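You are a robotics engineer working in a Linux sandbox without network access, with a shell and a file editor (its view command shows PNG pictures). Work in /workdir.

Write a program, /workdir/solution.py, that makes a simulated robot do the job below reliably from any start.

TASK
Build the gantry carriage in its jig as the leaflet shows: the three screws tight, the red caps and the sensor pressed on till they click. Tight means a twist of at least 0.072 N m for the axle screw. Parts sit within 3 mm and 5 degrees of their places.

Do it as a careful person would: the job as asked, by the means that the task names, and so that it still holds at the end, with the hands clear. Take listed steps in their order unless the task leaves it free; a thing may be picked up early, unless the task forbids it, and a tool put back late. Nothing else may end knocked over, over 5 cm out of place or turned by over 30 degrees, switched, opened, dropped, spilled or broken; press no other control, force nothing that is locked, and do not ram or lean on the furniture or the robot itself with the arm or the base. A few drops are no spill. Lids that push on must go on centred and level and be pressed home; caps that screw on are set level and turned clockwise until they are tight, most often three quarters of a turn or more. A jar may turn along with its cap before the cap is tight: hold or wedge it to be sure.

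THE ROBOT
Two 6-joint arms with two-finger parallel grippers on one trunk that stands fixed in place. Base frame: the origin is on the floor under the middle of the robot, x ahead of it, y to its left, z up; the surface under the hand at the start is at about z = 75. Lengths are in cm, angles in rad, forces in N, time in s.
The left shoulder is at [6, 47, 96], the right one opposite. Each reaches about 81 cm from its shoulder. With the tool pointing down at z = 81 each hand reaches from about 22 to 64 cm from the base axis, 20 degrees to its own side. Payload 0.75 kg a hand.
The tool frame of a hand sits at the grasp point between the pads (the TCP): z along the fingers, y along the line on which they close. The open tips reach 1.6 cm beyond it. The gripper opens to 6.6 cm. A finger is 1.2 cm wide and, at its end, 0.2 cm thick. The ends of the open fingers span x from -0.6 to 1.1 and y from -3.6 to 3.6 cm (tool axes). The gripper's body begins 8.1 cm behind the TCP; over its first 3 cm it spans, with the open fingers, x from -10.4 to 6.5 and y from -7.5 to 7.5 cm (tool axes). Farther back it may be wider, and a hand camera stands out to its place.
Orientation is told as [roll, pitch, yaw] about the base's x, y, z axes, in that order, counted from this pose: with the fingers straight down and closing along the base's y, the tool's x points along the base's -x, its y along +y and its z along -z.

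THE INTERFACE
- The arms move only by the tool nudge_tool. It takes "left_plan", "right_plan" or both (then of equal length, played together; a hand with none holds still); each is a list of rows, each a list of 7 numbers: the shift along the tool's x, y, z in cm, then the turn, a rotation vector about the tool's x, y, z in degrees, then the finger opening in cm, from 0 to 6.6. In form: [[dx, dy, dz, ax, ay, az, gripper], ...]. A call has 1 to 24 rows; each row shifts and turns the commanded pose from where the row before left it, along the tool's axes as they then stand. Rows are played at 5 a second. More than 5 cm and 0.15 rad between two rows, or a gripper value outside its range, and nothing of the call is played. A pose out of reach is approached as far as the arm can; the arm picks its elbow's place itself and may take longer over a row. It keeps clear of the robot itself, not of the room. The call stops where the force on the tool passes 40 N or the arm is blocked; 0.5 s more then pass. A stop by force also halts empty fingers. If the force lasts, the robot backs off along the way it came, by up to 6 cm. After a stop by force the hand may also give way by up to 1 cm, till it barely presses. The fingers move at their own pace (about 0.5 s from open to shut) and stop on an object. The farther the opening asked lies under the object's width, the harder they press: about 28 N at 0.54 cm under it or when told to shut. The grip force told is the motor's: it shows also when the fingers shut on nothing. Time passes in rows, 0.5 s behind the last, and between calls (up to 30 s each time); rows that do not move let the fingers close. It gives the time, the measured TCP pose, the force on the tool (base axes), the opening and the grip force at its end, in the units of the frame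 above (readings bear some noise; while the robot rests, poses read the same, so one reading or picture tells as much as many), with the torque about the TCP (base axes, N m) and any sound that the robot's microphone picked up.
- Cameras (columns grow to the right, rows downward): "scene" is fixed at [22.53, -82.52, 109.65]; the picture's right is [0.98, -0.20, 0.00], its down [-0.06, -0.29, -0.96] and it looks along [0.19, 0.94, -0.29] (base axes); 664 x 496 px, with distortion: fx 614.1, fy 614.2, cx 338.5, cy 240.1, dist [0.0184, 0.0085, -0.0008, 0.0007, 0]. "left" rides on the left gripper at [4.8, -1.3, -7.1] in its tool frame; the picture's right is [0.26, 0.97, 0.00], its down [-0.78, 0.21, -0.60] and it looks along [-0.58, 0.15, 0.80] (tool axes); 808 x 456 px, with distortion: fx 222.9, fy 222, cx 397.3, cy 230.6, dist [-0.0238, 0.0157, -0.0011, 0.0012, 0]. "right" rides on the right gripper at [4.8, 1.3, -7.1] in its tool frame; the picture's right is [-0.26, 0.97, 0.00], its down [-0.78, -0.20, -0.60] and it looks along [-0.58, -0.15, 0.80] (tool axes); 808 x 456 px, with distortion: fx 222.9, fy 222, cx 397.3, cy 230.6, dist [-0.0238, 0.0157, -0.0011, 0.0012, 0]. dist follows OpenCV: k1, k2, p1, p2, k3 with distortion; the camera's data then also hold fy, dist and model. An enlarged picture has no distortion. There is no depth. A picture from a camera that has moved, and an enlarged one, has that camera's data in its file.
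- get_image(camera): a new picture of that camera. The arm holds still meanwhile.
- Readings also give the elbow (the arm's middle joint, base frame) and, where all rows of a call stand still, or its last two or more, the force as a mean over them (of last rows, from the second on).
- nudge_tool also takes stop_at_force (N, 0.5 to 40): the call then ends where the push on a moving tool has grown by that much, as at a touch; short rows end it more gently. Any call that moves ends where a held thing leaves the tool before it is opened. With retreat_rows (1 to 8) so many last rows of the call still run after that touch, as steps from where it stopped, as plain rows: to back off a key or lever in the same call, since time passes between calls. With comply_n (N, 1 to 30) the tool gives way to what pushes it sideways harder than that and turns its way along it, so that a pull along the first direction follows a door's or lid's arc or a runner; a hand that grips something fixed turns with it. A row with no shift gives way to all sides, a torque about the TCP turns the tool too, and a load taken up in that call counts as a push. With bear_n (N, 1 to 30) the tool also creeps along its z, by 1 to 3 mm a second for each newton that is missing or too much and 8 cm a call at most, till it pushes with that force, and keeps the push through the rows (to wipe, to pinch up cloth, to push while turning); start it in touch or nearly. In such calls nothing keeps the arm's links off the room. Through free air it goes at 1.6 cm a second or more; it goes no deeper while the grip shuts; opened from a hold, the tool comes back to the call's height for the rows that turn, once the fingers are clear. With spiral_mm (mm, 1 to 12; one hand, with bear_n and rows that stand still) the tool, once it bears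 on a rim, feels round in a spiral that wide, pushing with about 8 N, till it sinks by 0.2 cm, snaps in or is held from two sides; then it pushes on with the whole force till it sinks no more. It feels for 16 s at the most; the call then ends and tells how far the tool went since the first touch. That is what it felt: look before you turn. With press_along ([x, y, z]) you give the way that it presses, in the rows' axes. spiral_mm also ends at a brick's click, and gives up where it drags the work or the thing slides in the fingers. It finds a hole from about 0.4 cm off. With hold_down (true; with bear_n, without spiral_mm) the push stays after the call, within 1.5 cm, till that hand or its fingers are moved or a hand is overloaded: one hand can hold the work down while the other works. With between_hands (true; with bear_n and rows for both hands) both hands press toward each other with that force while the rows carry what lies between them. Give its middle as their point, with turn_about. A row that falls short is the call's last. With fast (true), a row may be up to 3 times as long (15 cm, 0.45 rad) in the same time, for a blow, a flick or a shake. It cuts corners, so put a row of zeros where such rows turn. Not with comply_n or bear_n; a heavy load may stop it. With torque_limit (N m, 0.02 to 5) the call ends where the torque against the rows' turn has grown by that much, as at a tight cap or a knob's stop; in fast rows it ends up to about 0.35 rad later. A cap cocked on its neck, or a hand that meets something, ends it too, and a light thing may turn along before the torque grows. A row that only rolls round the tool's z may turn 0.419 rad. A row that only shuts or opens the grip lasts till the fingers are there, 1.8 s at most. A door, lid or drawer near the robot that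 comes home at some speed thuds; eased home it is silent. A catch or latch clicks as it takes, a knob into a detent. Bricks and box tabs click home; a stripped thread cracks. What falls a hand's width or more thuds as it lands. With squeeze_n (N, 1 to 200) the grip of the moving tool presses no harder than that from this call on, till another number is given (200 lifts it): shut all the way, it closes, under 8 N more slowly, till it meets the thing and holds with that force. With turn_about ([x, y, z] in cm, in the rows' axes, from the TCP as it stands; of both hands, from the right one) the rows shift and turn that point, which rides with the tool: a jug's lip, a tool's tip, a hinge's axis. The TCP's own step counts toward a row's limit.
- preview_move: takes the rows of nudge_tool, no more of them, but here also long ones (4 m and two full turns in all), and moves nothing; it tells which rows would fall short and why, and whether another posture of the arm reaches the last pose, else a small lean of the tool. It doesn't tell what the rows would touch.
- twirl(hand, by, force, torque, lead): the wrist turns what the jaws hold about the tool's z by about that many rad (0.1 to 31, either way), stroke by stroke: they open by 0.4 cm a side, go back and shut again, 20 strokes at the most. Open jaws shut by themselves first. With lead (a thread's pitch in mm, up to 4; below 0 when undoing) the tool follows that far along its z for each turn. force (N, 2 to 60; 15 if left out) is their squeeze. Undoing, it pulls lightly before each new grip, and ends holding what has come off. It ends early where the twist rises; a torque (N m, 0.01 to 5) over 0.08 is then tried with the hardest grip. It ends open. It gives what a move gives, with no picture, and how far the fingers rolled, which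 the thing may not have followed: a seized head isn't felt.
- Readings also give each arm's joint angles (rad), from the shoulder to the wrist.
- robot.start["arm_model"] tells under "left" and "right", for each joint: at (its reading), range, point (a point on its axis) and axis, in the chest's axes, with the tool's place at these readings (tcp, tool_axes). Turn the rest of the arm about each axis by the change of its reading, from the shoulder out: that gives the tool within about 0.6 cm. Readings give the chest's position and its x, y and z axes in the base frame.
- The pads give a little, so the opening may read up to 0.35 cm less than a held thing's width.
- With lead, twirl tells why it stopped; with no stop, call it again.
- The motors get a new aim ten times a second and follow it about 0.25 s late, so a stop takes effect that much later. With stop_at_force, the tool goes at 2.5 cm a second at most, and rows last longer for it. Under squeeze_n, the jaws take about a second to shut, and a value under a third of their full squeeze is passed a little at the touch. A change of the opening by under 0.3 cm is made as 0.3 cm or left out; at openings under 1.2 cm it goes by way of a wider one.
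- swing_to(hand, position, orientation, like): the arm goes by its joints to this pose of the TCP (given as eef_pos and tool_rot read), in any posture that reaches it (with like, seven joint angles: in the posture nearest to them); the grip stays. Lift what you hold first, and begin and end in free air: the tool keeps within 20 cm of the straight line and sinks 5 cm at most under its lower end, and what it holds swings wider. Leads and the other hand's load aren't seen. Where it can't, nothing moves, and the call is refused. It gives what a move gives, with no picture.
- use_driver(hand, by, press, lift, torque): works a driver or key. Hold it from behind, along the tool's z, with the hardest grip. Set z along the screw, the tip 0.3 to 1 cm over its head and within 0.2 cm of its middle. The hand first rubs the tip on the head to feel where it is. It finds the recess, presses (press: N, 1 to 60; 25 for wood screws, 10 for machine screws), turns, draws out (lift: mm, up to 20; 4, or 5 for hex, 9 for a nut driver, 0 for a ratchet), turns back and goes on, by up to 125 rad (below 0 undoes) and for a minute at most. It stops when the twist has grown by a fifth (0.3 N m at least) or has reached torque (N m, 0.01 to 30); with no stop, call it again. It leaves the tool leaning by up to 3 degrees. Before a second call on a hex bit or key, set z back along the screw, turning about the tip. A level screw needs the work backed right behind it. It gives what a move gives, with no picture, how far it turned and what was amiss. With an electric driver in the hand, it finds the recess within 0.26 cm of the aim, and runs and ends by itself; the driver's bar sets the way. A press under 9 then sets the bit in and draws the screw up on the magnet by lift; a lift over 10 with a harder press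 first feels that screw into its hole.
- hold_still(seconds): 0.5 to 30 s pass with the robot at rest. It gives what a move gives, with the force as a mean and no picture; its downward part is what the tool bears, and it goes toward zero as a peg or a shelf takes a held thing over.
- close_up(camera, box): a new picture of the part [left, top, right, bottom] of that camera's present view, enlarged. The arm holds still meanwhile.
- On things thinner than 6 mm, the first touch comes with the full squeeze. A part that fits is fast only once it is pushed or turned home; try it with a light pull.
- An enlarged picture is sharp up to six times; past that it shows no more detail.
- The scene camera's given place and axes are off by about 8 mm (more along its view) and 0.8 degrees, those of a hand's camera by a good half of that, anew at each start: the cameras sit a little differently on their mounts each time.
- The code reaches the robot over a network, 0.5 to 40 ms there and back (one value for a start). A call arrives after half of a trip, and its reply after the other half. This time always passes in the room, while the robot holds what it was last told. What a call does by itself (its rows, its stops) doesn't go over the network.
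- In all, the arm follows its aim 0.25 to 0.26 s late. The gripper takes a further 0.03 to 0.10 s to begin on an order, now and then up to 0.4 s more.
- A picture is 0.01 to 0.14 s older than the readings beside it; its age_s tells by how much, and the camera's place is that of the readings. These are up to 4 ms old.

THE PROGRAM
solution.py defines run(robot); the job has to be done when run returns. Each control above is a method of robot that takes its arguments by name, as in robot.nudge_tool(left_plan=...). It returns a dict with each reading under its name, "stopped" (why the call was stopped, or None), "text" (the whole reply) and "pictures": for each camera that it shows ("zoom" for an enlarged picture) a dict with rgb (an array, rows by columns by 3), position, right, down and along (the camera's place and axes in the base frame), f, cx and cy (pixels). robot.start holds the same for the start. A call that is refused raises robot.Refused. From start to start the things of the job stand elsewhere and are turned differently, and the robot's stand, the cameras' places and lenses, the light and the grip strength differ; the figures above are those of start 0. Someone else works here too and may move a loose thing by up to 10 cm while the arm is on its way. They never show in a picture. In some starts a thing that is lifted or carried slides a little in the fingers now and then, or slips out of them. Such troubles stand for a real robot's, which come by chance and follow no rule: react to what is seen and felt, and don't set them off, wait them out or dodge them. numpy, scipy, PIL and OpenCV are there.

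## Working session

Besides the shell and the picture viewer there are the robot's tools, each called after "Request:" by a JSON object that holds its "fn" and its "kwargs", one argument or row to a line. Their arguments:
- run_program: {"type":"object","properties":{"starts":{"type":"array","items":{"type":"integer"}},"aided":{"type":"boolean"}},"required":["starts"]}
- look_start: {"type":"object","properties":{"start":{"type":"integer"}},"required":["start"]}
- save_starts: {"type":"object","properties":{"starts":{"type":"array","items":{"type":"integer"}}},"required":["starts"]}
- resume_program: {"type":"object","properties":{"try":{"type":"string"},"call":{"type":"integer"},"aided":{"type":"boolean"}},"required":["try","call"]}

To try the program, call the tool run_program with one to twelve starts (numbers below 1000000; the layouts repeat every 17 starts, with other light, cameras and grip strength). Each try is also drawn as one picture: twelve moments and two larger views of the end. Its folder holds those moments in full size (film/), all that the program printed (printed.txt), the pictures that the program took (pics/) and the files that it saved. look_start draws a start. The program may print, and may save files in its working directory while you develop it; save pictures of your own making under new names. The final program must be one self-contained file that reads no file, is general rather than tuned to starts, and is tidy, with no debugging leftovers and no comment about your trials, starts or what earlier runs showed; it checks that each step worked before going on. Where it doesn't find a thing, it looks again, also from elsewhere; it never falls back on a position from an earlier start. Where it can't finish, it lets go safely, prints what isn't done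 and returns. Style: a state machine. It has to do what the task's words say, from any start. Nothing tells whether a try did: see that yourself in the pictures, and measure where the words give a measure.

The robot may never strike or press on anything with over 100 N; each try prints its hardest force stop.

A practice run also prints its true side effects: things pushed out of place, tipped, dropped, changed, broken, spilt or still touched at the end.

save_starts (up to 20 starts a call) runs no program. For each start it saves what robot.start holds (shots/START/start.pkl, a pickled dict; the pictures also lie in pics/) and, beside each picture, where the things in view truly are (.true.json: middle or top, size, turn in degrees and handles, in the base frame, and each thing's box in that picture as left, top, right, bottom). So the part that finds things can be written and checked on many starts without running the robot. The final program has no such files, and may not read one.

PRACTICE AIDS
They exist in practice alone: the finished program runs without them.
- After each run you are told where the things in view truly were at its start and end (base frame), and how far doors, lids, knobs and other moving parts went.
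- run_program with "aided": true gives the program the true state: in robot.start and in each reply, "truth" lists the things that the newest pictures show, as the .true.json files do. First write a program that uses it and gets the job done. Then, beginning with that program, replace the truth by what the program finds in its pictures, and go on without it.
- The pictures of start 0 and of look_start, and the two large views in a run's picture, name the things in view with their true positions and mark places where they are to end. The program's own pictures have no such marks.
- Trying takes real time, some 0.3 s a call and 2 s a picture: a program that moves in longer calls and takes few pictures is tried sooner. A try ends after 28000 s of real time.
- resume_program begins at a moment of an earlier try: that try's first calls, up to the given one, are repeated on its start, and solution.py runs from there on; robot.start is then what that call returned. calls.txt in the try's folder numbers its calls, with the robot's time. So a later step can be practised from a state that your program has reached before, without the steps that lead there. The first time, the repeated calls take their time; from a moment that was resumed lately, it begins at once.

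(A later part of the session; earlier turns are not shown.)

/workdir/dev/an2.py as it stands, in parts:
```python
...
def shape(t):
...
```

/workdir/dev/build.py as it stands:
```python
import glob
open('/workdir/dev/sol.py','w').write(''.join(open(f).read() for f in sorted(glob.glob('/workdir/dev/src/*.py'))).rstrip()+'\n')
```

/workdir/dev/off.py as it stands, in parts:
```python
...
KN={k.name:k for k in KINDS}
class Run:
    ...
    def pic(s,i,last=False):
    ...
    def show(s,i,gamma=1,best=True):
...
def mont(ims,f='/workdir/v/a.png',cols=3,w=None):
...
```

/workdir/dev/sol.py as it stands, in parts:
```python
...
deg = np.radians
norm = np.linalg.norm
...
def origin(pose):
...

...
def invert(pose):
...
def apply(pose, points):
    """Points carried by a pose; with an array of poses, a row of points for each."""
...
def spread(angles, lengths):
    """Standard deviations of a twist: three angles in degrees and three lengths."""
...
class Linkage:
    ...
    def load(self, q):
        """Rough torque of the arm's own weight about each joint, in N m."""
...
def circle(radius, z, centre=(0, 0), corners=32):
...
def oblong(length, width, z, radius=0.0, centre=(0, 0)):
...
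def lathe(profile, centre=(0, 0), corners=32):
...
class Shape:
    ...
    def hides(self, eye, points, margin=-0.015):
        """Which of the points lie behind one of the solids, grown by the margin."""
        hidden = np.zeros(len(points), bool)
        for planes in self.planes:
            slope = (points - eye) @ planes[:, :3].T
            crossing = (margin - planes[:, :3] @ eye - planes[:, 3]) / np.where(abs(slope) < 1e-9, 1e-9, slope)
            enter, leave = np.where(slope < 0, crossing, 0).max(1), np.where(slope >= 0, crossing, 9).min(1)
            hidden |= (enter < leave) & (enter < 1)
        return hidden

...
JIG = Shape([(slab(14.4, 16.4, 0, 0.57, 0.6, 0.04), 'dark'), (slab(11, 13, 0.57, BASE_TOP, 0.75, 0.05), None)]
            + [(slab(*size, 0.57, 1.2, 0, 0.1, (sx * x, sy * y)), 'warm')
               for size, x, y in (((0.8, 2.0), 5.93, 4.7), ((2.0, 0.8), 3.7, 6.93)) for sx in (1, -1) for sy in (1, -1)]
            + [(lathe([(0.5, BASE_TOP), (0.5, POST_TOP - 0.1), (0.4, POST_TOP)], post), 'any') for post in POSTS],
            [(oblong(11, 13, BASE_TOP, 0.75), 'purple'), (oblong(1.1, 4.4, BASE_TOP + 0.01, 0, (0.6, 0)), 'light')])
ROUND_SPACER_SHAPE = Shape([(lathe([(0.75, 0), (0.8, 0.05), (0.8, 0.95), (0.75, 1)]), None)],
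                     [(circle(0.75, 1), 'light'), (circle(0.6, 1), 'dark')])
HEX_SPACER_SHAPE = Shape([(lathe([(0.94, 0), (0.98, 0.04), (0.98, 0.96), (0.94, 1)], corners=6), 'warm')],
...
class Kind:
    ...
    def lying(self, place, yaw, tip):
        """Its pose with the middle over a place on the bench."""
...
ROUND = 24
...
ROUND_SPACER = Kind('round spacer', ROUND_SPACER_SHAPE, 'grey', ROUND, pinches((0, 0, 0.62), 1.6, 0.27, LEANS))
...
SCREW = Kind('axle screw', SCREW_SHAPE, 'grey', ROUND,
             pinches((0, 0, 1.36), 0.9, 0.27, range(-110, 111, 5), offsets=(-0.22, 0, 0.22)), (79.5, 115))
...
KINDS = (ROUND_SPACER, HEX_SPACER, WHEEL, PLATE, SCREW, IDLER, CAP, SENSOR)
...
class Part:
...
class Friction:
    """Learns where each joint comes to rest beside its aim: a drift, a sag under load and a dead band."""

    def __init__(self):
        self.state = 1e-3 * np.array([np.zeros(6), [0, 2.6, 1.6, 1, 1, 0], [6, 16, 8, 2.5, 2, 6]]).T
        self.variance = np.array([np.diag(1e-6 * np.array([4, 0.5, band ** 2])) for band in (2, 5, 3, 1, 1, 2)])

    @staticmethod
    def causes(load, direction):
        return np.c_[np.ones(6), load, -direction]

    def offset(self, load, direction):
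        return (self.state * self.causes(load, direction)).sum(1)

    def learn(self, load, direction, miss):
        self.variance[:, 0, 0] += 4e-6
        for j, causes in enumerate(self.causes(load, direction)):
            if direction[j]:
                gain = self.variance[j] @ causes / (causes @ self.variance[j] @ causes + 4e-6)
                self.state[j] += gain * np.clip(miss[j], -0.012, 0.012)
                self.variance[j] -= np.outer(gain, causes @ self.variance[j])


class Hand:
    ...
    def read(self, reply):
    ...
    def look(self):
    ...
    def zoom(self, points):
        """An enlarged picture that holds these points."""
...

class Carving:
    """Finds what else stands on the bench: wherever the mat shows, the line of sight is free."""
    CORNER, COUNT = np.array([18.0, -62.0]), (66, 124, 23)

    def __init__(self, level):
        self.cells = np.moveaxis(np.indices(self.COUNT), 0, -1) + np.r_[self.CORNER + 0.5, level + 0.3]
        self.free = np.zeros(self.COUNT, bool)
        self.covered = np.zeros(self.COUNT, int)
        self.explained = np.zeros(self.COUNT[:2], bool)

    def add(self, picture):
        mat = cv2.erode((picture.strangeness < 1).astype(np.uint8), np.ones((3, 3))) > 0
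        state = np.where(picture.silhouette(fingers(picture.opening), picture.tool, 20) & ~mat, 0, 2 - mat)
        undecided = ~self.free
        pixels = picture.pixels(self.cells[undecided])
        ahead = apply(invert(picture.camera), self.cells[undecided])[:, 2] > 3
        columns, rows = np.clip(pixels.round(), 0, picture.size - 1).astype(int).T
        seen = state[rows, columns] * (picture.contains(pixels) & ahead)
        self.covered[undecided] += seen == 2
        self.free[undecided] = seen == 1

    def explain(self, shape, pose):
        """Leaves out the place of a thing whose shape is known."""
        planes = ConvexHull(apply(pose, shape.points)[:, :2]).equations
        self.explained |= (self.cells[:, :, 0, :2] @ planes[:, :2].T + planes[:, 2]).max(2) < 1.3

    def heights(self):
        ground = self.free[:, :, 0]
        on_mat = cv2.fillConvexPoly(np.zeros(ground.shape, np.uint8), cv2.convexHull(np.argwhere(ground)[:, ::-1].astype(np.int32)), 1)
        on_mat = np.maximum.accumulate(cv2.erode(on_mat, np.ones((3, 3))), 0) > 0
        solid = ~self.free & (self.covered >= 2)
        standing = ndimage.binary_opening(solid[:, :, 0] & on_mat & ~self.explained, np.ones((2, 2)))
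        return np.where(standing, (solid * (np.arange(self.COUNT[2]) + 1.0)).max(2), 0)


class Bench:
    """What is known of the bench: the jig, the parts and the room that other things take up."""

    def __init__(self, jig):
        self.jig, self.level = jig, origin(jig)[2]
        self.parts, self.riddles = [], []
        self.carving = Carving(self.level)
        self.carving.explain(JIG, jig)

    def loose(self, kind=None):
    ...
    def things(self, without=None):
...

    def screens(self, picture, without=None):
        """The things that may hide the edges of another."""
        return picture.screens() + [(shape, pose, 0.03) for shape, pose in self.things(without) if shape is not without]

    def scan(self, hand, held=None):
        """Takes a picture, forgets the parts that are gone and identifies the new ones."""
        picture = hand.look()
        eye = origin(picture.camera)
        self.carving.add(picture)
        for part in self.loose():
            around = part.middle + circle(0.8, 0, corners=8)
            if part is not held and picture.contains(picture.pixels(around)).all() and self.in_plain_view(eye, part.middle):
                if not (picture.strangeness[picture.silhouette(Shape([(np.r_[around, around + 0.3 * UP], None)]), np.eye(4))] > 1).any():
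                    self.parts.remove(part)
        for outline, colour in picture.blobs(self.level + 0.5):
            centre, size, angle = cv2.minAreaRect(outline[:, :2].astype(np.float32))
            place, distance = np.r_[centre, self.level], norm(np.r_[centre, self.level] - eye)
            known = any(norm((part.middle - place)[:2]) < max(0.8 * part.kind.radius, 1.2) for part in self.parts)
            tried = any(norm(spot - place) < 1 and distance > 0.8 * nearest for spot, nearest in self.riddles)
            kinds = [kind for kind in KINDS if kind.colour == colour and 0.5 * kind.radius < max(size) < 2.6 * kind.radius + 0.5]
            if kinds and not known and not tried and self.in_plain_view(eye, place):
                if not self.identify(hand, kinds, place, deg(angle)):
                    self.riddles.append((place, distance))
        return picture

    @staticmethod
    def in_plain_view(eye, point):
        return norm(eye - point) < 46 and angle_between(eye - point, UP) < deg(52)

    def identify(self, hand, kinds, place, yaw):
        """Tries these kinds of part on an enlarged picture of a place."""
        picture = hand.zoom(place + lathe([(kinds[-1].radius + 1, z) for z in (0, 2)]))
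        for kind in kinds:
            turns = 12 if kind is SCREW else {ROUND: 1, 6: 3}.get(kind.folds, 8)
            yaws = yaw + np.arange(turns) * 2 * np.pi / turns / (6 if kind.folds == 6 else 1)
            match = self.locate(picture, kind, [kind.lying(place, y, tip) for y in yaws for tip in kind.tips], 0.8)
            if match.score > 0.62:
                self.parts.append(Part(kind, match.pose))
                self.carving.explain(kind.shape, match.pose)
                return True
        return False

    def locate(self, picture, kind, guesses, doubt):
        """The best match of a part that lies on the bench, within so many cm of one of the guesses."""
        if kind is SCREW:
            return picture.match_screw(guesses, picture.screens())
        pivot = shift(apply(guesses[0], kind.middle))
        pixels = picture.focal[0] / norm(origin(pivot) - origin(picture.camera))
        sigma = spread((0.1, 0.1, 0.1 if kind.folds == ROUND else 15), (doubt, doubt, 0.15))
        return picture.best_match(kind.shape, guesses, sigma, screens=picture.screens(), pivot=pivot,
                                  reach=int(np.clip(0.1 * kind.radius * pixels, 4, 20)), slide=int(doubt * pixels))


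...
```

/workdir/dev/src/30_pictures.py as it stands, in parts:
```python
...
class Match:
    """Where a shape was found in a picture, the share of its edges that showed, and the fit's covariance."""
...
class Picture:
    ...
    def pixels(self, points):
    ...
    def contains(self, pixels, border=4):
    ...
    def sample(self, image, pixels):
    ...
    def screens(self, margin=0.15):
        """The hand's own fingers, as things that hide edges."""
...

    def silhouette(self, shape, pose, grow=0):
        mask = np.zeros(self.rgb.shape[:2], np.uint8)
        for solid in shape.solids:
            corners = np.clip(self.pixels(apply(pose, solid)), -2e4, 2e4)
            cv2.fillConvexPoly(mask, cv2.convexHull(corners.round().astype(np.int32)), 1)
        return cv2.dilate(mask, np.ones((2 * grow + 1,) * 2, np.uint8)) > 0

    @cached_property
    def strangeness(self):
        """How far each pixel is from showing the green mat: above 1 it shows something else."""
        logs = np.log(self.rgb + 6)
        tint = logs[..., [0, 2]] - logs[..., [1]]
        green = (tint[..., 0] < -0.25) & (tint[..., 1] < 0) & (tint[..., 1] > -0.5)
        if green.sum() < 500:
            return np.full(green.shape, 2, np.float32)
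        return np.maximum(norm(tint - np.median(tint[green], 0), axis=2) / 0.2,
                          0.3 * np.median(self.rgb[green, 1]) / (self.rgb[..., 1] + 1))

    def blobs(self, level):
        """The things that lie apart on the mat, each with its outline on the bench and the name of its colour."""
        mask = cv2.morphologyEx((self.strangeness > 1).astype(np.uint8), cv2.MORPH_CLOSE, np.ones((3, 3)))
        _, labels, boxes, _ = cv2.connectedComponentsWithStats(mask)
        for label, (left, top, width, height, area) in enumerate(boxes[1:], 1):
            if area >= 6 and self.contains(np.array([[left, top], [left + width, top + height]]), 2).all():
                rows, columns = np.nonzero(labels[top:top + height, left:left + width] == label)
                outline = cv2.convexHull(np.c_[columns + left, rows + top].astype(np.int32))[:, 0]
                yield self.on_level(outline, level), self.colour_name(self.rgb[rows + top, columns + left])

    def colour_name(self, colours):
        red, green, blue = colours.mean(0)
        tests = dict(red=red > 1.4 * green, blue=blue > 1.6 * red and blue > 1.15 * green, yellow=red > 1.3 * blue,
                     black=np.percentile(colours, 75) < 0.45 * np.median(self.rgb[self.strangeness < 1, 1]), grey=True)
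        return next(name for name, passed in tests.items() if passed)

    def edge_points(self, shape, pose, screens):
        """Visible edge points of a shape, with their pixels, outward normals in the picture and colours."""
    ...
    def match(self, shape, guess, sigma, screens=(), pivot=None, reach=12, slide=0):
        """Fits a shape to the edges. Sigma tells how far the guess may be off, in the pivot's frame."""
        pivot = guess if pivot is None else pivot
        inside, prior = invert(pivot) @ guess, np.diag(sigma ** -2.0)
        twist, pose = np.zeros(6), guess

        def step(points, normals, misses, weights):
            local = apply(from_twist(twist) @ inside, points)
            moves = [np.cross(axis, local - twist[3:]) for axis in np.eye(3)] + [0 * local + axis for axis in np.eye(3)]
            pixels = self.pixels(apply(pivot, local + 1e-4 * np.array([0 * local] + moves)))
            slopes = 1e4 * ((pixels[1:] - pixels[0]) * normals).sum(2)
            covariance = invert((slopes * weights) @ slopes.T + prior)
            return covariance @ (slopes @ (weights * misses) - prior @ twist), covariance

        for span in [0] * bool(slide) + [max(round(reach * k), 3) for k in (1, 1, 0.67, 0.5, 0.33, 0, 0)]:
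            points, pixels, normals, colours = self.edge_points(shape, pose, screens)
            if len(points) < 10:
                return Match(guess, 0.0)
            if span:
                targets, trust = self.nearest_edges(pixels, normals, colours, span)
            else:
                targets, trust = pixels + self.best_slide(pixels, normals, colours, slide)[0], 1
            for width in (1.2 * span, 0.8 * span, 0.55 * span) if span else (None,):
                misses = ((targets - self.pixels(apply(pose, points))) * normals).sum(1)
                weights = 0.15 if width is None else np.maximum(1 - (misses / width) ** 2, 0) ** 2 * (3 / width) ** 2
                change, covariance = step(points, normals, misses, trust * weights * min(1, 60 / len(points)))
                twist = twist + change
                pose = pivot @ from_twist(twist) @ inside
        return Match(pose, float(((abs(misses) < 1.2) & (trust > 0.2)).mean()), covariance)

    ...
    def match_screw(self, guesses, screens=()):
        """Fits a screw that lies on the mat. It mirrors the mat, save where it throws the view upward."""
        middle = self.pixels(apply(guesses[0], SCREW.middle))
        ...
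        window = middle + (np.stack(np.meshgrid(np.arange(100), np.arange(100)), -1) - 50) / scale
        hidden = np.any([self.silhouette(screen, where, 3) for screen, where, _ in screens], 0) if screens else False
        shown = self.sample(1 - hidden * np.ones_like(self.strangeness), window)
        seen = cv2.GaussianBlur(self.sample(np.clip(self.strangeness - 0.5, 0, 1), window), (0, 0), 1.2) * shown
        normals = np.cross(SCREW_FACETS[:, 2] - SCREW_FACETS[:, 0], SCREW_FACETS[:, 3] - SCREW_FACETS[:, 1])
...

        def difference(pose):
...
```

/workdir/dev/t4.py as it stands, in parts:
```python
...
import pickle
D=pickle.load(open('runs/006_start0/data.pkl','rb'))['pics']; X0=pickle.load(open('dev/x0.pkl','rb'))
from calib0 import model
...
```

Request:
{"fn": "run_program", "kwargs": {
  "starts": [18,19,21,22],
  "aided": true
}}

```text
start 18: the program ran to its end; ended at 108 s after 107 calls; force stops 0; side effects: none; picture: runs/015_start18/film.png
truly, at the start (base frame, cm): round spacer middle [56.6, -11.3, 75.5], turned -157.0 degrees; round spacer middle [48.6, 5.7, 75.5], turned -23.0 degrees; hexagon spacer middle [26.3, 7.6, 75.5], turned -156.0 degrees; round spacer middle [44.8, 8.4, 75.5], turned -116.0 degrees; round spacer middle [57.2, 21.8, 75.5], turned 110.0 degrees; hexagon spacer middle [23.3, 32.0, 75.5], turned 80.0 degrees; guide wheel middle [43.5, 17.9, 75.5], turned 2.0 degrees; guide wheel middle [47.1, 33.9, 75.5], turned 137.0 degrees; guide wheel middle [46.7, 26.5, 75.5], turned 69.0 degrees; tool plate middle [28.1, 19.3, 76.6], turned 100.0 degrees; belt idler middle [50.4, -6.6, 75.7], turned 178.0 degrees; belt idler middle [36.7, -23.1, 75.7], turned 5.0 degrees; axle screw middle [24.9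, -8.2, 75.3], turned 51.0 degrees; axle screw middle [35.2, -27.6, 75.3], turned -51.0 degrees; axle screw middle [22.2, -25.2, 75.3], turned -165.0 degrees; idler cap middle [32.5, -31.6, 75.5], turned -165.0 degrees
truly, at the end (base frame, cm): round spacer middle [56.6, -11.3, 75.5], turned -157.0 degrees; round spacer middle [48.6, 5.7, 75.5], turned -23.0 degrees; hexagon spacer middle [26.3, 7.6, 75.5], turned -156.0 degrees; round spacer middle [44.8, 8.4, 75.5], turned -116.0 degrees; round spacer middle [57.2, 21.8, 75.5], turned 110.0 degrees; hexagon spacer middle [23.3, 32.0, 75.5], turned 80.0 degrees; guide wheel middle [43.5, 17.9, 75.5], turned 2.0 degrees; guide wheel middle [47.1, 33.9, 75.5], turned 137.0 degrees; guide wheel middle [46.7, 26.5, 75.5], turned 69.0 degrees; tool plate middle [28.1, 19.3, 76.6], turned 100.0 degrees; belt idler middle [50.4, -6.6, 75.7], turned 178.0 degrees; belt idler middle [36.7, -23.1, 75.7], turned 5.0 degrees; axle screw middle [24.9, -8.2, 75.3], turned 51.0 degrees; axle screw middle [35.2, -27.6, 75.3], turned -51.0 degrees; axle screw middle [22.2, -25.2, 75.3], turned -165.0 degrees; idler cap middle [32.5, -31.6, 75.5], turned -165.0 degrees
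[39.02 -4.21 75.07] 15 [2, 1, 3, 1, 3, 2, 2, 1] 4 6.689126628

start 19: the program ran to its end; ended at 111 s after 107 calls; force stops 0; side effects: none; picture: runs/015_start19/film.png
truly, at the start (base frame, cm): round spacer middle [55.0, -9.8, 75.5], turned -167.0 degrees; round spacer middle [36.2, 17.9, 75.5], turned -166.0 degrees; hexagon spacer middle [56.3, 35.3, 75.5], turned -36.0 degrees; round spacer middle [23.7, 3.4, 75.5], turned 50.0 degrees; round spacer middle [31.9, 33.5, 75.5], turned -17.0 degrees; hexagon spacer middle [37.5, 13.9, 75.5], turned -122.0 degrees; guide wheel middle [39.7, 34.4, 75.5], turned -7.0 degrees; guide wheel middle [49.7, 6.4, 75.5], turned -130.0 degrees; guide wheel middle [46.5, 40.2, 75.5], turned -69.0 degrees; tool plate middle [25.5, 20.8, 76.6], turned -90.0 degrees; belt idler middle [22.4, -1.6, 75.7], turned -159.0 degrees; belt idler middle [29.6, 2.6, 75.7], turned -78.0 degrees; axle screw middle [51.9, -1.2, 75.3], turned 75.0 degrees; axle screw middle [31.7, -13.7, 75.3], turned 178.0 degrees; axle screw middle [26.0, -4.2, 75.3], turned 149.0 degrees; idler cap middle [59.1, -3.3, 75.5], turned -58.0 degrees
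truly, at the end (base frame, cm): round spacer middle [55.0, -9.8, 75.5], turned -167.0 degrees; round spacer middle [36.2, 17.9, 75.5], turned -166.0 degrees; hexagon spacer middle [56.3, 35.3, 75.5], turned -36.0 degrees; round spacer middle [23.7, 3.4, 75.5], turned 50.0 degrees; round spacer middle [31.9, 33.5, 75.5], turned -17.0 degrees; hexagon spacer middle [37.5, 13.9, 75.5], turned -122.0 degrees; guide wheel middle [39.7, 34.4, 75.5], turned -7.0 degrees; guide wheel middle [49.7, 6.4, 75.5], turned -130.0 degrees; guide wheel middle [46.5, 40.2, 75.5], turned -69.0 degrees; tool plate middle [25.5, 20.8, 76.6], turned -90.0 degrees; belt idler middle [22.4, -1.6, 75.7], turned -159.0 degrees; belt idler middle [29.6, 2.6, 75.7], turned -78.0 degrees; axle screw middle [51.9, -1.2, 75.3], turned 75.0 degrees; axle screw middle [31.7, -13.7, 75.3], turned 178.0 degrees; axle screw middle [26.0, -4.2, 75.3], turned 149.0 degrees; idler cap middle [59.1, -3.3, 75.5], turned -58.0 degrees
[39.33  1.   75.11] 17 [3, 2, 3, 1, 3, 2, 2, 1] 2 6.753440949

start 21: the program ran to its end; ended at 110 s after 108 calls; force stops 0; side effects: none; picture: runs/015_start21/film.png
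truly, at the start (base frame, cm): round spacer middle [56.0, 21.5, 75.5], turned 177.0 degrees; round spacer middle [58.3, 42.2, 75.5], turned -107.0 degrees; hexagon spacer middle [44.5, 22.0, 75.5], turned -97.0 degrees; round spacer middle [44.5, -6.2, 75.5], turned 132.0 degrees; round spacer middle [57.3, -3.7, 75.5], turned 3.0 degrees; hexagon spacer middle [60.5, 15.5, 75.5], turned 151.0 degrees; guide wheel middle [48.6, 36.4, 75.5], turned 68.0 degrees; guide wheel middle [58.5, 8.7, 75.5], turned -23.0 degrees; guide wheel middle [35.9, 42.3, 75.5], turned 124.0 degrees; tool plate middle [32.4, 27.2, 76.6], turned -111.0 degrees; belt idler middle [31.7, 12.9, 75.7], turned -14.0 degrees; belt idler middle [28.4, -4.6, 75.7], turned -25.0 degrees; axle screw middle [53.8, -6.3, 75.3], turned -5.0 degrees; axle screw middle [43.2, -24.9, 75.3], turned 144.0 degrees; axle screw middle [45.2, -5.0, 75.4], turned -166.0 degrees; idler cap middle [57.6, 0.9, 75.5], turned 9.0 degrees
truly, at the end (base frame, cm): round spacer middle [56.0, 21.5, 75.5], turned 177.0 degrees; round spacer middle [58.3, 42.2, 75.5], turned -107.0 degrees; hexagon spacer middle [44.5, 22.0, 75.5], turned -97.0 degrees; round spacer middle [44.5, -6.2, 75.5], turned 132.0 degrees; round spacer middle [57.3, -3.7, 75.5], turned 3.0 degrees; hexagon spacer middle [60.5, 15.5, 75.5], turned 151.0 degrees; guide wheel middle [48.6, 36.4, 75.5], turned 68.0 degrees; guide wheel middle [58.5, 8.7, 75.5], turned -23.0 degrees; guide wheel middle [35.9, 42.3, 75.5], turned 124.0 degrees; tool plate middle [32.4, 27.2, 76.6], turned -111.0 degrees; belt idler middle [31.7, 12.9, 75.7], turned -14.0 degrees; belt idler middle [28.4, -4.6, 75.7], turned -25.0 degrees; axle screw middle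 [53.8, -6.3, 75.3], turned -5.0 degrees; axle screw middle [43.2, -24.9, 75.3], turned 144.0 degrees; axle screw middle [45.2, -5.0, 75.4], turned -166.0 degrees; idler cap middle [57.6, 0.9, 75.5], turned 9.0 degrees
[44.11  6.06 75.18] 14 [1, 2, 3, 1, 2, 2, 2, 1] 6 7.21298456

start 22: the program ran to its end; ended at 109 s after 109 calls; force stops 0; side effects: none; picture: runs/015_start22/film.png
truly, at the start (base frame, cm): round spacer middle [54.5, 9.9, 75.5], turned -172.0 degrees; round spacer middle [38.7, 24.0, 75.5], turned 127.0 degrees; hexagon spacer middle [54.7, 28.6, 75.5], turned -93.0 degrees; round spacer middle [33.0, 23.4, 75.5], turned 75.0 degrees; round spacer middle [45.5, 48.4, 75.5], turned 26.0 degrees; hexagon spacer middle [60.6, 11.1, 75.5], turned -15.0 degrees; guide wheel middle [54.6, 22.1, 75.5], turned 176.0 degrees; guide wheel middle [54.6, 41.7, 75.5], turned 96.0 degrees; guide wheel middle [61.6, 46.2, 75.5], turned -10.0 degrees; tool plate middle [43.2, 33.9, 76.6], turned 22.0 degrees; belt idler middle [37.3, -0.9, 75.7], turned 73.0 degrees; belt idler middle [42.3, -2.9, 75.7], turned 56.0 degrees; axle screw middle [38.8, -23.8, 75.3], turned 98.0 degrees; axle screw middle [34.2, -17.0, 75.3], turned 122.0 degrees; axle screw middle [32.0, 13.7, 75.3], turned 82.0 degrees; idler cap middle [27.2, 7.5, 75.5], turned -118.0 degrees
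truly, at the end (base frame, cm): round spacer middle [54.5, 9.9, 75.5], turned -172.0 degrees; round spacer middle [38.7, 24.0, 75.5], turned 127.0 degrees; hexagon spacer middle [54.7, 28.6, 75.5], turned -93.0 degrees; round spacer middle [33.0, 23.4, 75.5], turned 75.0 degrees; round spacer middle [45.5, 48.4, 75.5], turned 26.0 degrees; hexagon spacer middle [60.6, 11.1, 75.5], turned -15.0 degrees; guide wheel middle [54.6, 22.1, 75.5], turned 176.0 degrees; guide wheel middle [54.6, 41.7, 75.5], turned 96.0 degrees; guide wheel middle [61.6, 46.2, 75.5], turned -10.0 degrees; tool plate middle [43.2, 33.9, 76.6], turned 22.0 degrees; belt idler middle [37.3, -0.9, 75.7], turned 73.0 degrees; belt idler middle [42.3, -2.9, 75.7], turned 56.0 degrees; axle screw middle [38.8, -23.8, 75.3], turned 98.0 degrees; axle screw middle [34.2, -17.0, 75.3], turned 122.0 degrees; axle screw middle [32.0, 13.7, 75.3], turned 82.0 degrees; idler cap middle [27.2, 7.5, 75.5], turned -118.0 degrees
[43.84 11.2  75.03] 18 [4, 2, 3, 1, 3, 2, 2, 1] 3 7.265130278
```

```bash
cd /workdir; python3 dev/t5.py $(cd runs; ls -d 015*)
```

```text
  missing round spacer [48.6, 5.7, 75.5]
  missing hexagon spacer [26.3, 7.6, 75.5]
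  missing round spacer [57.2, 21.8, 75.5]
  missing hexagon spacer [23.3, 32.0, 75.5]
015_start18 [39.02 -4.21 75.07] 15 err [-0.46  0.05  0.04] [0.14 0.18 0.18] 43 {'fingers': 0.97, 'jig': 0.88, 'guide whe': 0.8, 'round spa': 0.5, 'tool plat': 0.1, 'hexagon s': 0.85, 'idler cap': 0.98, 'axle scre': np.float64(0.94), 'belt idle': 0.8, 'home sens': 0.75}
  missing round spacer [36.2, 18.0, 75.5]
015_start19 [39.33  1.   75.11] 17 err [-0.29  0.14  0.02] [0.14 0.18 0.22] 43 {'fingers': 0.98, 'jig': 0.91, 'round spa': 0.47, 'hexagon s': 0.78, 'guide whe': 0.91, 'tool plat': 0.09, 'belt idle': 0.83, 'axle scre': np.float64(0.91), 'home sens': 0.82, 'idler cap': 0.94}
  missing round spacer [56.0, 21.5, 75.5]
  missing round spacer [44.5, -6.2, 75.5]
  missing round spacer [57.3, -3.7, 75.5]
  missing axle screw [45.2, -5.0, 75.4]
015_start21 [44.11  6.06 75.18] 14 err [-0.51 -0.04  0.16] [0.11 0.27 0.26] 44 {'fingers': 0.98, 'jig': 0.9, 'tool plat': 0.06, 'belt idle': 0.85, 'guide whe': 0.14, 'hexagon s': 0.84, 'round spa': 0.49, 'home sens': 0.84, 'axle scre': np.float64(0.33), 'idler cap': 0.98}
  missing round spacer [54.5, 9.9, 75.5]
  missing round spacer [38.7, 24.0, 75.5]
  missing hexagon spacer [54.7, 28.6, 75.5]
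  missing round spacer [33.0, 23.4, 75.5]
  missing round spacer [45.5, 48.4, 75.5]
  missing guide wheel [54.6, 22.1, 75.5]
  missing guide wheel [54.6, 41.7, 75.5]
  missing guide wheel [61.5, 46.2, 75.5]
  missing tool plate [43.2, 33.9, 76.6]
015_start22 [43.84 11.2  75.03] 18 err [-0.6   0.25 -0.08] [0.18 0.2  0.23] 45 {'fingers': 0.95, 'jig': 0.93, 'idler cap': 0.97, 'axle scre': np.float64(0.93), 'round spa': 0.73, 'guide whe': 0.94, 'hexagon s': 0.88, 'tool plat': 0.12, 'belt idle': 0.82, 'home sens': 0.71}
```

View /workdir/v/a.png

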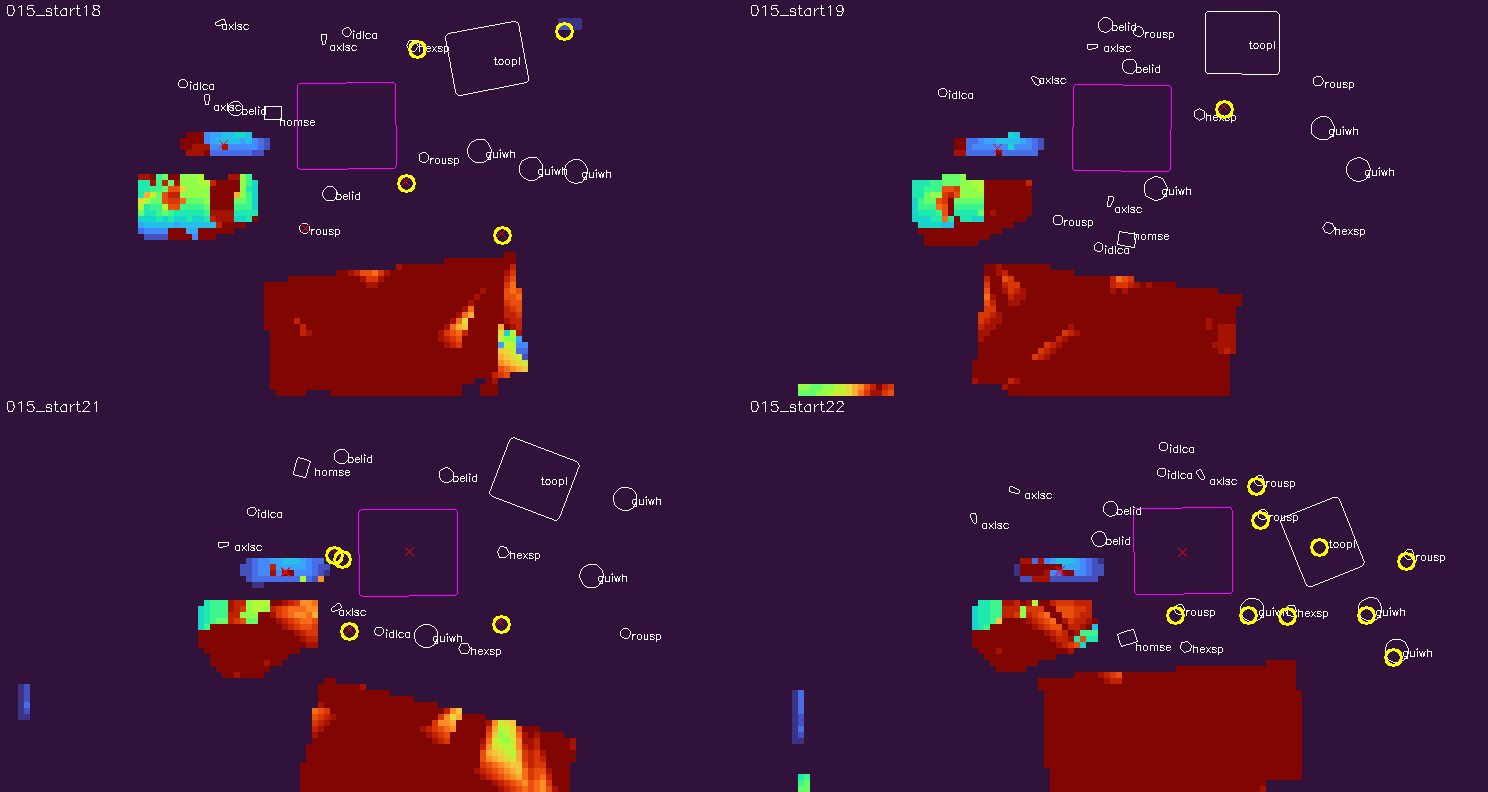

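```bash
cd /workdir; python3 - <<'E'
import sys; sys.path.insert(0,'dev')
from off import *
ims=[]
for run in ('015_start18','015_start21'):
    R=Run(run)
    for i,p in enumerate(R.L):
        if p['fits'] and max(f[2] for f in p['fits'])<.8 and max(p['fits'],key=lambda f:f[2])[0]!='tool plate':
            ims.append(cv2.resize(R.show(i)[:400,:700],None,fx=.7,fy=.7))
mont(ims[:12],cols=4)
E
```

```text
(no output)
```

View /workdir/v/a.png

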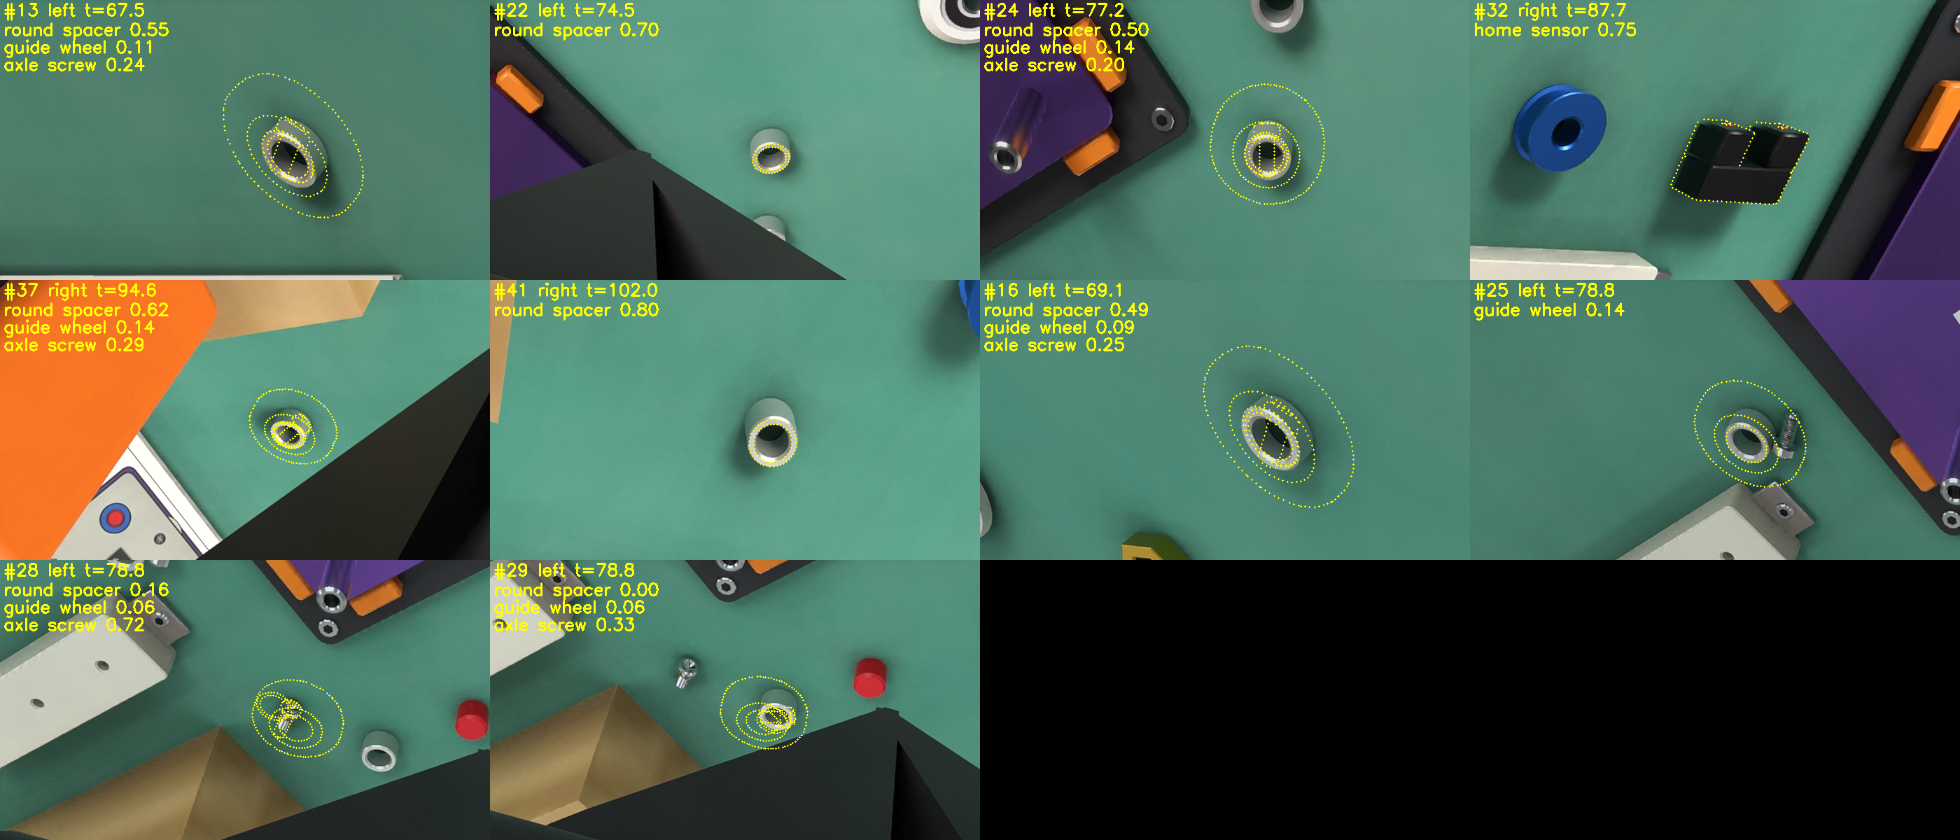

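```bash
cd /workdir; python3 - <<'E'
import sys; sys.path.insert(0,'dev')
from off import *
ims=[]
for run,I in (('015_start18',(13,24,41)),('015_start21',(16,29))):
    R=Run(run)
    for i in I:
        p=R.pic(i); pose=[f for f in R.L[i]['fits'] if f[0]=='round spacer'][0][1]
        u=p.pixels(apply(pose,[0,0,.7])).astype(int); im=cv2.resize(p.data['rgb'][u[1]-60:u[1]+60,u[0]-60:u[0]+60],None,fx=4,fy=4,interpolation=cv2.INTER_CUBIC)
        for e in p.edge_points(ROUND_SPACER.shape,pose,())[1][::2]: cv2.circle(im,tuple(((e-u+60.5)*4).astype(int)),2,(255,0,0),-1)
        ims.append(im)
D=pickle.load(open('runs/006_start0/data.pkl','rb'))['pics']
for i in (61,63,65): ims.append(cv2.resize(D[i]['rgb'][110:350,320:560],None,fx=2,fy=2,interpolation=cv2.INTER_CUBIC))
mont(ims,cols=4)
E
```

```text
(no output)
```

View /workdir/v/a.png

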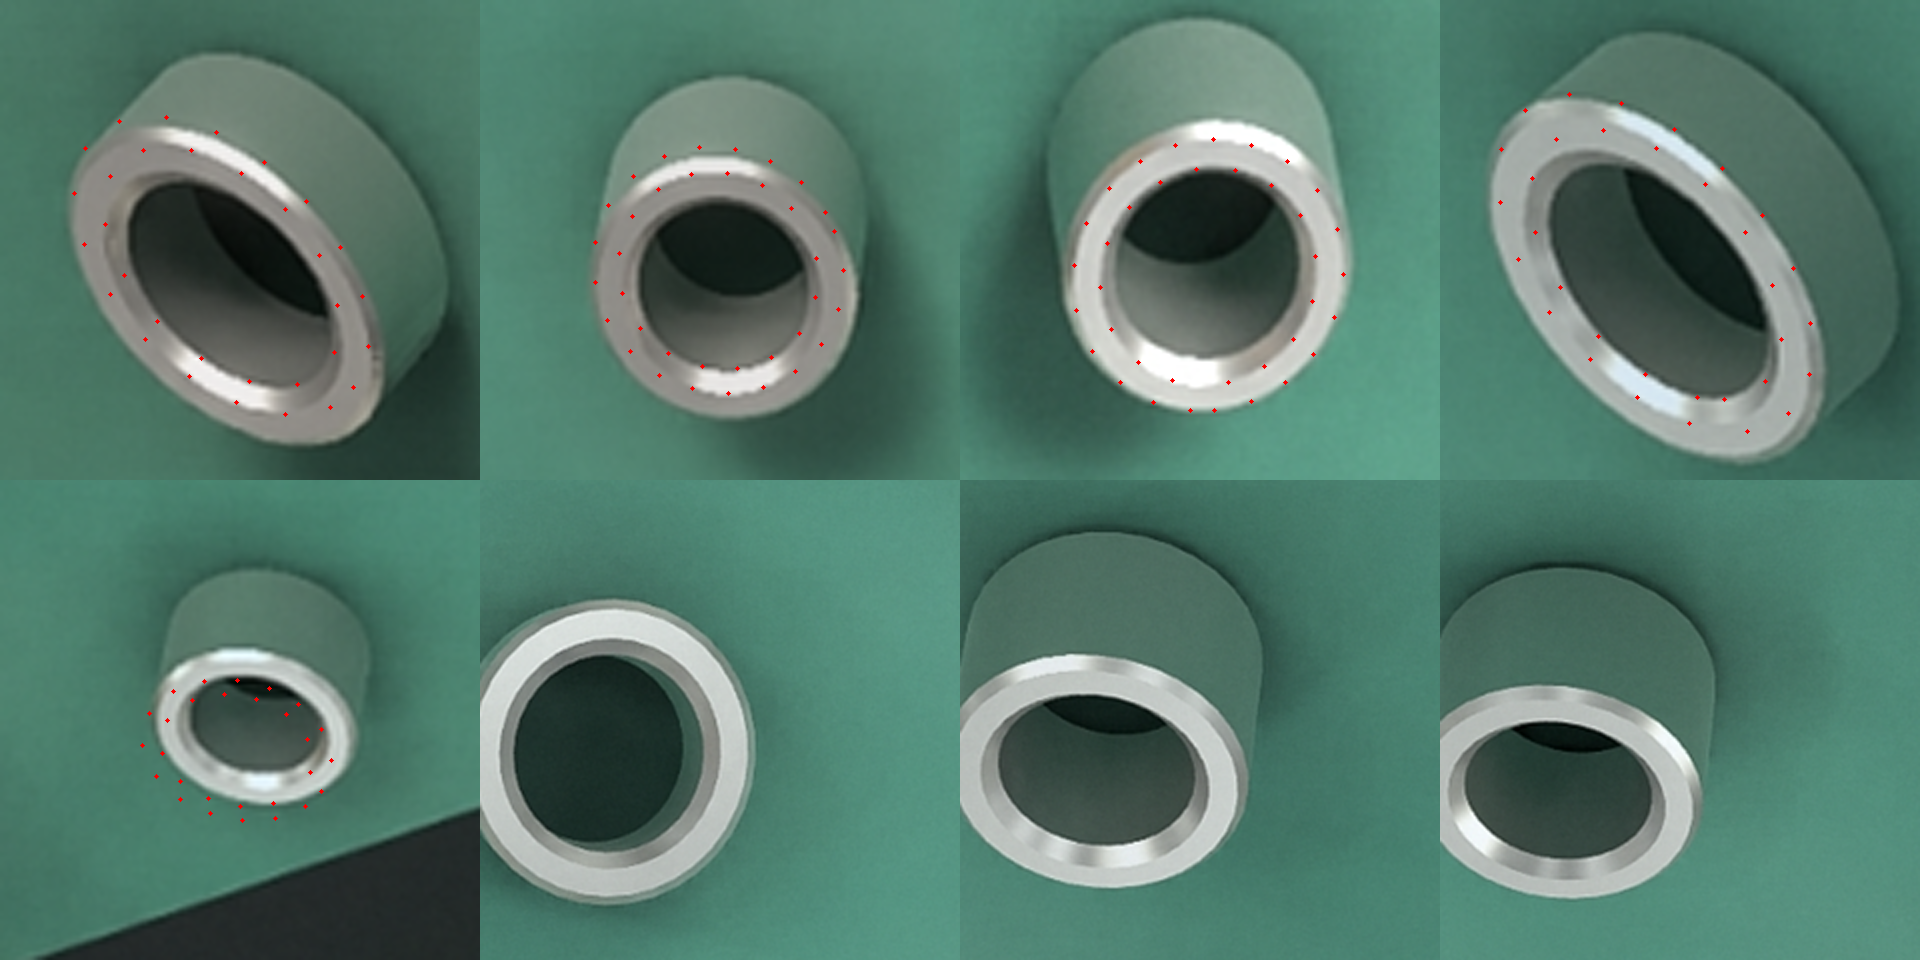

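```bash
cd /workdir; cat > dev/ed.py <<'E'
# tiny patch helper: ed('20', old, new)
import glob
def ed(n,old,new,count=1):
    p=glob.glob(f'/workdir/dev/src/{n}*.py')[0]; s=open(p).read()
    assert old in s,('NOT FOUND',n,old[:70])
    open(p,'w').write(s.replace(old,new,count) if count else s.replace(old,new))
def cut(n,start,end,new):
    p=glob.glob(f'/workdir/dev/src/{n}*.py')[0]; s=open(p).read()
    a=s.index(start); b=s.index(end,a+1) if end else len(s)
    open(p,'w').write(s[:a]+new+s[b:])
E
python3 - <<'E'
import sys; sys.path.insert(0,'dev')
from ed import *
ed('20',"[(circle(0.75, 1), 'light'), (circle(0.6, 1), 'dark')])","[(circle(0.8, 0.955), 'light'), (circle(0.52, 0.92), 'dark')])")
ed('20',"hidden |= (enter < leave) & (enter < 1)","hidden |= (enter < leave) & (enter < 1 - 0.12 / norm(points - eye, axis=1))")
ed('30',"        return Match(pose, float(((abs(misses) < 1.2) & (trust > 0.2)).mean()), covariance)",
"        tolerance = 1 + 0.01 * self.focal[0] / norm(origin(pose) - origin(self.camera))\n        return Match(pose, float(((abs(misses) < tolerance) & (trust > 0.2)).mean()), covariance)")
cut('30',"    @cached_property\n    def strangeness","        _, labels, boxes",'''    @cached_property
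    def tint(self):
        """Red and blue against green, as logarithms."""
        logs = np.log(self.rgb + 6)
        return logs[..., [0, 2]] - logs[..., [1]]

    @cached_property
    def strangeness(self):
        """How far each pixel is from showing the green mat: above 1 it shows something else."""
        green = (self.tint[..., 0] < -0.25) & (abs(self.tint[..., 1] + 0.25) < 0.25)
        if green.sum() < 500:
            return np.full(green.shape, 2, np.float32)
        return np.maximum(norm(self.tint - np.median(self.tint[green], 0), axis=2) / 0.2,
                          0.3 * np.median(self.rgb[green, 1]) / (self.rgb[..., 1] + 1))

    def blobs(self, level, known):
        """The things on the mat outside the known mask, each with its outline on the bench and its colour's name."""
        mask = cv2.morphologyEx((self.strangeness > 1).astype(np.uint8), cv2.MORPH_CLOSE, np.ones((3, 3))) & ~known
''')
ed('30',"    def silhouette(self, shape, pose, grow=0):\n        mask = np.zeros(self.rgb.shape[:2], np.uint8)\n        for solid in shape.solids:\n            corners = np.clip(self.pixels(apply(pose, solid)), -2e4, 2e4)\n            cv2.fillConvexPoly(mask, cv2.convexHull(corners.round().astype(np.int32)), 1)\n",
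'''    def silhouette(self, things, grow=0):
        """The mask of these shapes, each given with its pose."""
        mask = np.zeros(self.rgb.shape[:2], np.uint8)
        for shape, pose, *_ in things:
            for solid in shape.solids:
                corners = self.pixels(apply(pose, solid))
                if self.contains(corners, -200).any():
                    cv2.fillConvexPoly(mask, cv2.convexHull(np.clip(corners, -2e4, 2e4).round().astype(np.int32)), 1)
''')
ed('30','''        hidden = np.any([self.silhouette(screen, where, 3) for screen, where, _ in screens], 0) if screens else False
        shown = self.sample(1 - hidden * np.ones_like(self.strangeness), window)
''','''        shown = 1 - self.sample(self.silhouette(screens, 3).astype(np.float32), window)
''')
cut('60',"class Carving:","class Bench:",'''class Carving:
    """Finds what else stands on the bench. A cell is free if the mat shows through it, or two unlike backgrounds do."""
    CORNER, COUNT = np.array([18.0, -62.0]), (66, 124, 23)
    MAT, PALE, WOOD, OTHER = 1, 2, 4, 8

    def __init__(self, level):
        self.cells = np.moveaxis(np.indices(self.COUNT), 0, -1) + np.r_[self.CORNER + 0.5, level + 0.3]
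        self.shown = np.zeros(self.COUNT, np.uint8)
        self.views = np.zeros(self.COUNT, int)
        self.explained = np.zeros(self.COUNT[:2], bool)

    def add(self, picture):
        red, blue = np.moveaxis(picture.tint, 2, 0)
        bright = picture.rgb[..., 1] > 95
        state = np.where(picture.silhouette(picture.screens(), 20), 0, self.OTHER).astype(np.uint8)
        for code, mask, size in ((self.PALE, bright & (np.hypot(red, blue) < 0.15) & (state > 0), 5),
                                 (self.WOOD, bright & (abs(red - 0.25) < 0.17) & (abs(blue + 0.45) < 0.2), 5),
                                 (self.MAT, picture.strangeness < 1, 3)):
            state[cv2.erode(mask.astype(np.uint8), np.ones((size, size))) > 0] = code
        undecided = self.shown & self.MAT == 0
        pixels = picture.pixels(self.cells[undecided])
        ahead = apply(invert(picture.camera), self.cells[undecided])[:, 2] > 3
        columns, rows = np.clip(pixels.round(), 0, picture.size - 1).astype(int).T
        seen = state[rows, columns] * (picture.contains(pixels) & ahead)
        self.shown[undecided] |= seen
        self.views[undecided] += seen > 0

    def explain(self, shape, pose):
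        """Leaves out the place of a thing whose shape is known."""
        planes = ConvexHull(apply(pose, shape.points)[:, :2]).equations
        self.explained |= (self.cells[:, :, 0, :2] @ planes[:, :2].T + planes[:, 2]).max(2) < 1.3

    def heights(self):
        bare = self.shown[:, :, 0] & self.MAT > 0
        outline = cv2.convexHull(np.argwhere(bare)[:, ::-1].astype(np.int32))
        on_mat = cv2.erode(cv2.fillConvexPoly(np.zeros(bare.shape, np.uint8), outline, 1), np.ones((3, 3)))
        standing = np.maximum.accumulate(on_mat > 0, 0) & ~bare & ~self.explained & (self.views[:, :, 0] >= 2)
        unlike = self.shown & (self.PALE | self.WOOD) == self.PALE | self.WOOD
        solid = (self.shown & self.MAT == 0) & ~unlike & (self.views >= 2)
        heights = np.full(bare.shape, 2.0)
        for layer in range(2, self.COUNT[2]):
            heights[solid[:, :, layer] & (layer - heights < np.where(heights > 5, 7, 2))] = layer + 1
        return heights * ndimage.binary_opening(standing, np.ones((2, 2)))


''')
ed('60',"self.parts, self.riddles = [], []","self.parts = []")
cut('60',"    def screens(self, picture","    @staticmethod",'''    def screens(self, picture, without=None):
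        """The things that may hide the edges of another."""
        return picture.screens() + [(shape, pose, 0.03) for shape, pose in self.things(without) if shape is not without]

    def scan(self, hand, held=None):
        """Takes a picture, forgets the parts that are gone and identifies the new ones."""
        picture = hand.look()
        eye = origin(picture.camera)
        self.carving.add(picture)
        for part in self.loose():
            around = picture.pixels(part.middle + oblong(1.2, 1.2, 0))
            if part is not held and picture.contains(around).all() and self.in_plain_view(eye, part.middle):
                (left, top), (right, bottom) = around.min(0).astype(int), around.max(0).astype(int) + 1
                if picture.strangeness[top:bottom, left:right].max() < 1:
                    self.parts.remove(part)
        for outline, colour in picture.blobs(self.level + 0.5, picture.silhouette(self.things(), 2)):
            centre, size, angle = cv2.minAreaRect(outline[:, :2].astype(np.float32))
            place = np.r_[centre, self.level]
            known = (norm((origin(self.jig) - place)[:2]) < 8 or
                     any(norm((part.middle - place)[:2]) < part.kind.radius + 0.2 for part in self.parts))
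            kinds = [kind for kind in KINDS if kind.colour == colour and min(size) > kind.radius - 1
                     and 0.5 * kind.radius < max(size) < 2.6 * kind.radius + 2]
            if kinds and not known and self.in_plain_view(eye, place):
                self.identify(hand, kinds, place, deg(angle))
        return picture

''')
cut('60',"    def identify(self","    def locate",'''    def identify(self, hand, kinds, place, yaw):
        """Tries these kinds of part on an enlarged picture of a place."""
        picture = hand.zoom(place + lathe([(kinds[-1].radius + 1, z) for z in (0, 2)]))
        for kind in kinds:
            turns = 12 if kind is SCREW else {ROUND: 1, 6: 3}.get(kind.folds, 8)
            yaws = yaw + np.arange(turns) * 2 * np.pi / turns / (6 if kind.folds == 6 else 1)
            match = self.locate(picture, kind, [kind.lying(place, y, tip) for y in yaws for tip in kind.tips], 1.0)
            found = Part(kind, match.pose)
            if match.score > 0.62:
                self.parts = [part for part in self.parts if part.fitted or norm(part.middle - found.middle) > 0.9]
                self.parts.append(found)
                self.carving.explain(kind.shape, match.pose)
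                return

''')
ed('60',"return picture.match_screw(guesses, picture.screens())","return picture.match_screw(guesses, [screen for screen in self.screens(picture) if screen[0] is not kind.shape])")
E
python3 dev/build.py; cat > dev/t6.py <<'E'
from off import *
ims=[]
for run in sys.argv[1:]:
    R=Run(run); D=R.D; C=Carving(origin(D['jig'])[2]); C.explain(JIG,D['jig']); t=time.time()
    for n,pose in D['parts']: C.explain(KN[n].shape,pose)
    for i,p in enumerate(R.L):
        if p['data']['f']<230: C.add(R.pic(i,True))
    Hh=C.heights(); print(time.time()-t)
    ims.append(cv2.resize(cv2.applyColorMap((Hh*11).astype('u1'),cv2.COLORMAP_TURBO)[:,:,::-1],None,fx=6,fy=6,interpolation=cv2.INTER_NEAREST))
    print([round(R.pic(i).match(ROUND_SPACER.shape,f[1],spread(.1,(1,1,.15)),slide=30,reach=4).score,2) for i,p in enumerate(R.L) for f in p['fits'] if f[0]=='round spacer'])
mont(ims,cols=2)
E
python3 dev/t6.py $(cd runs; ls -d 015*)
```

```text
0.6834824085235596
[0.95, 0.26, 0.85, 0.97, 0.17, 0.14, 0.94, 0.92]
0.6727118492126465
[0.74, 1.0, 0.79, 0.26, 0.16, 0.17, 0.92]
0.6690506935119629
[0.94, 0.89, 0.11, 0.93, 0.11]
0.693645715713501
[0.2, 0.82, 0.92, 0.86, 0.96, 0.12, 0.2]
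```

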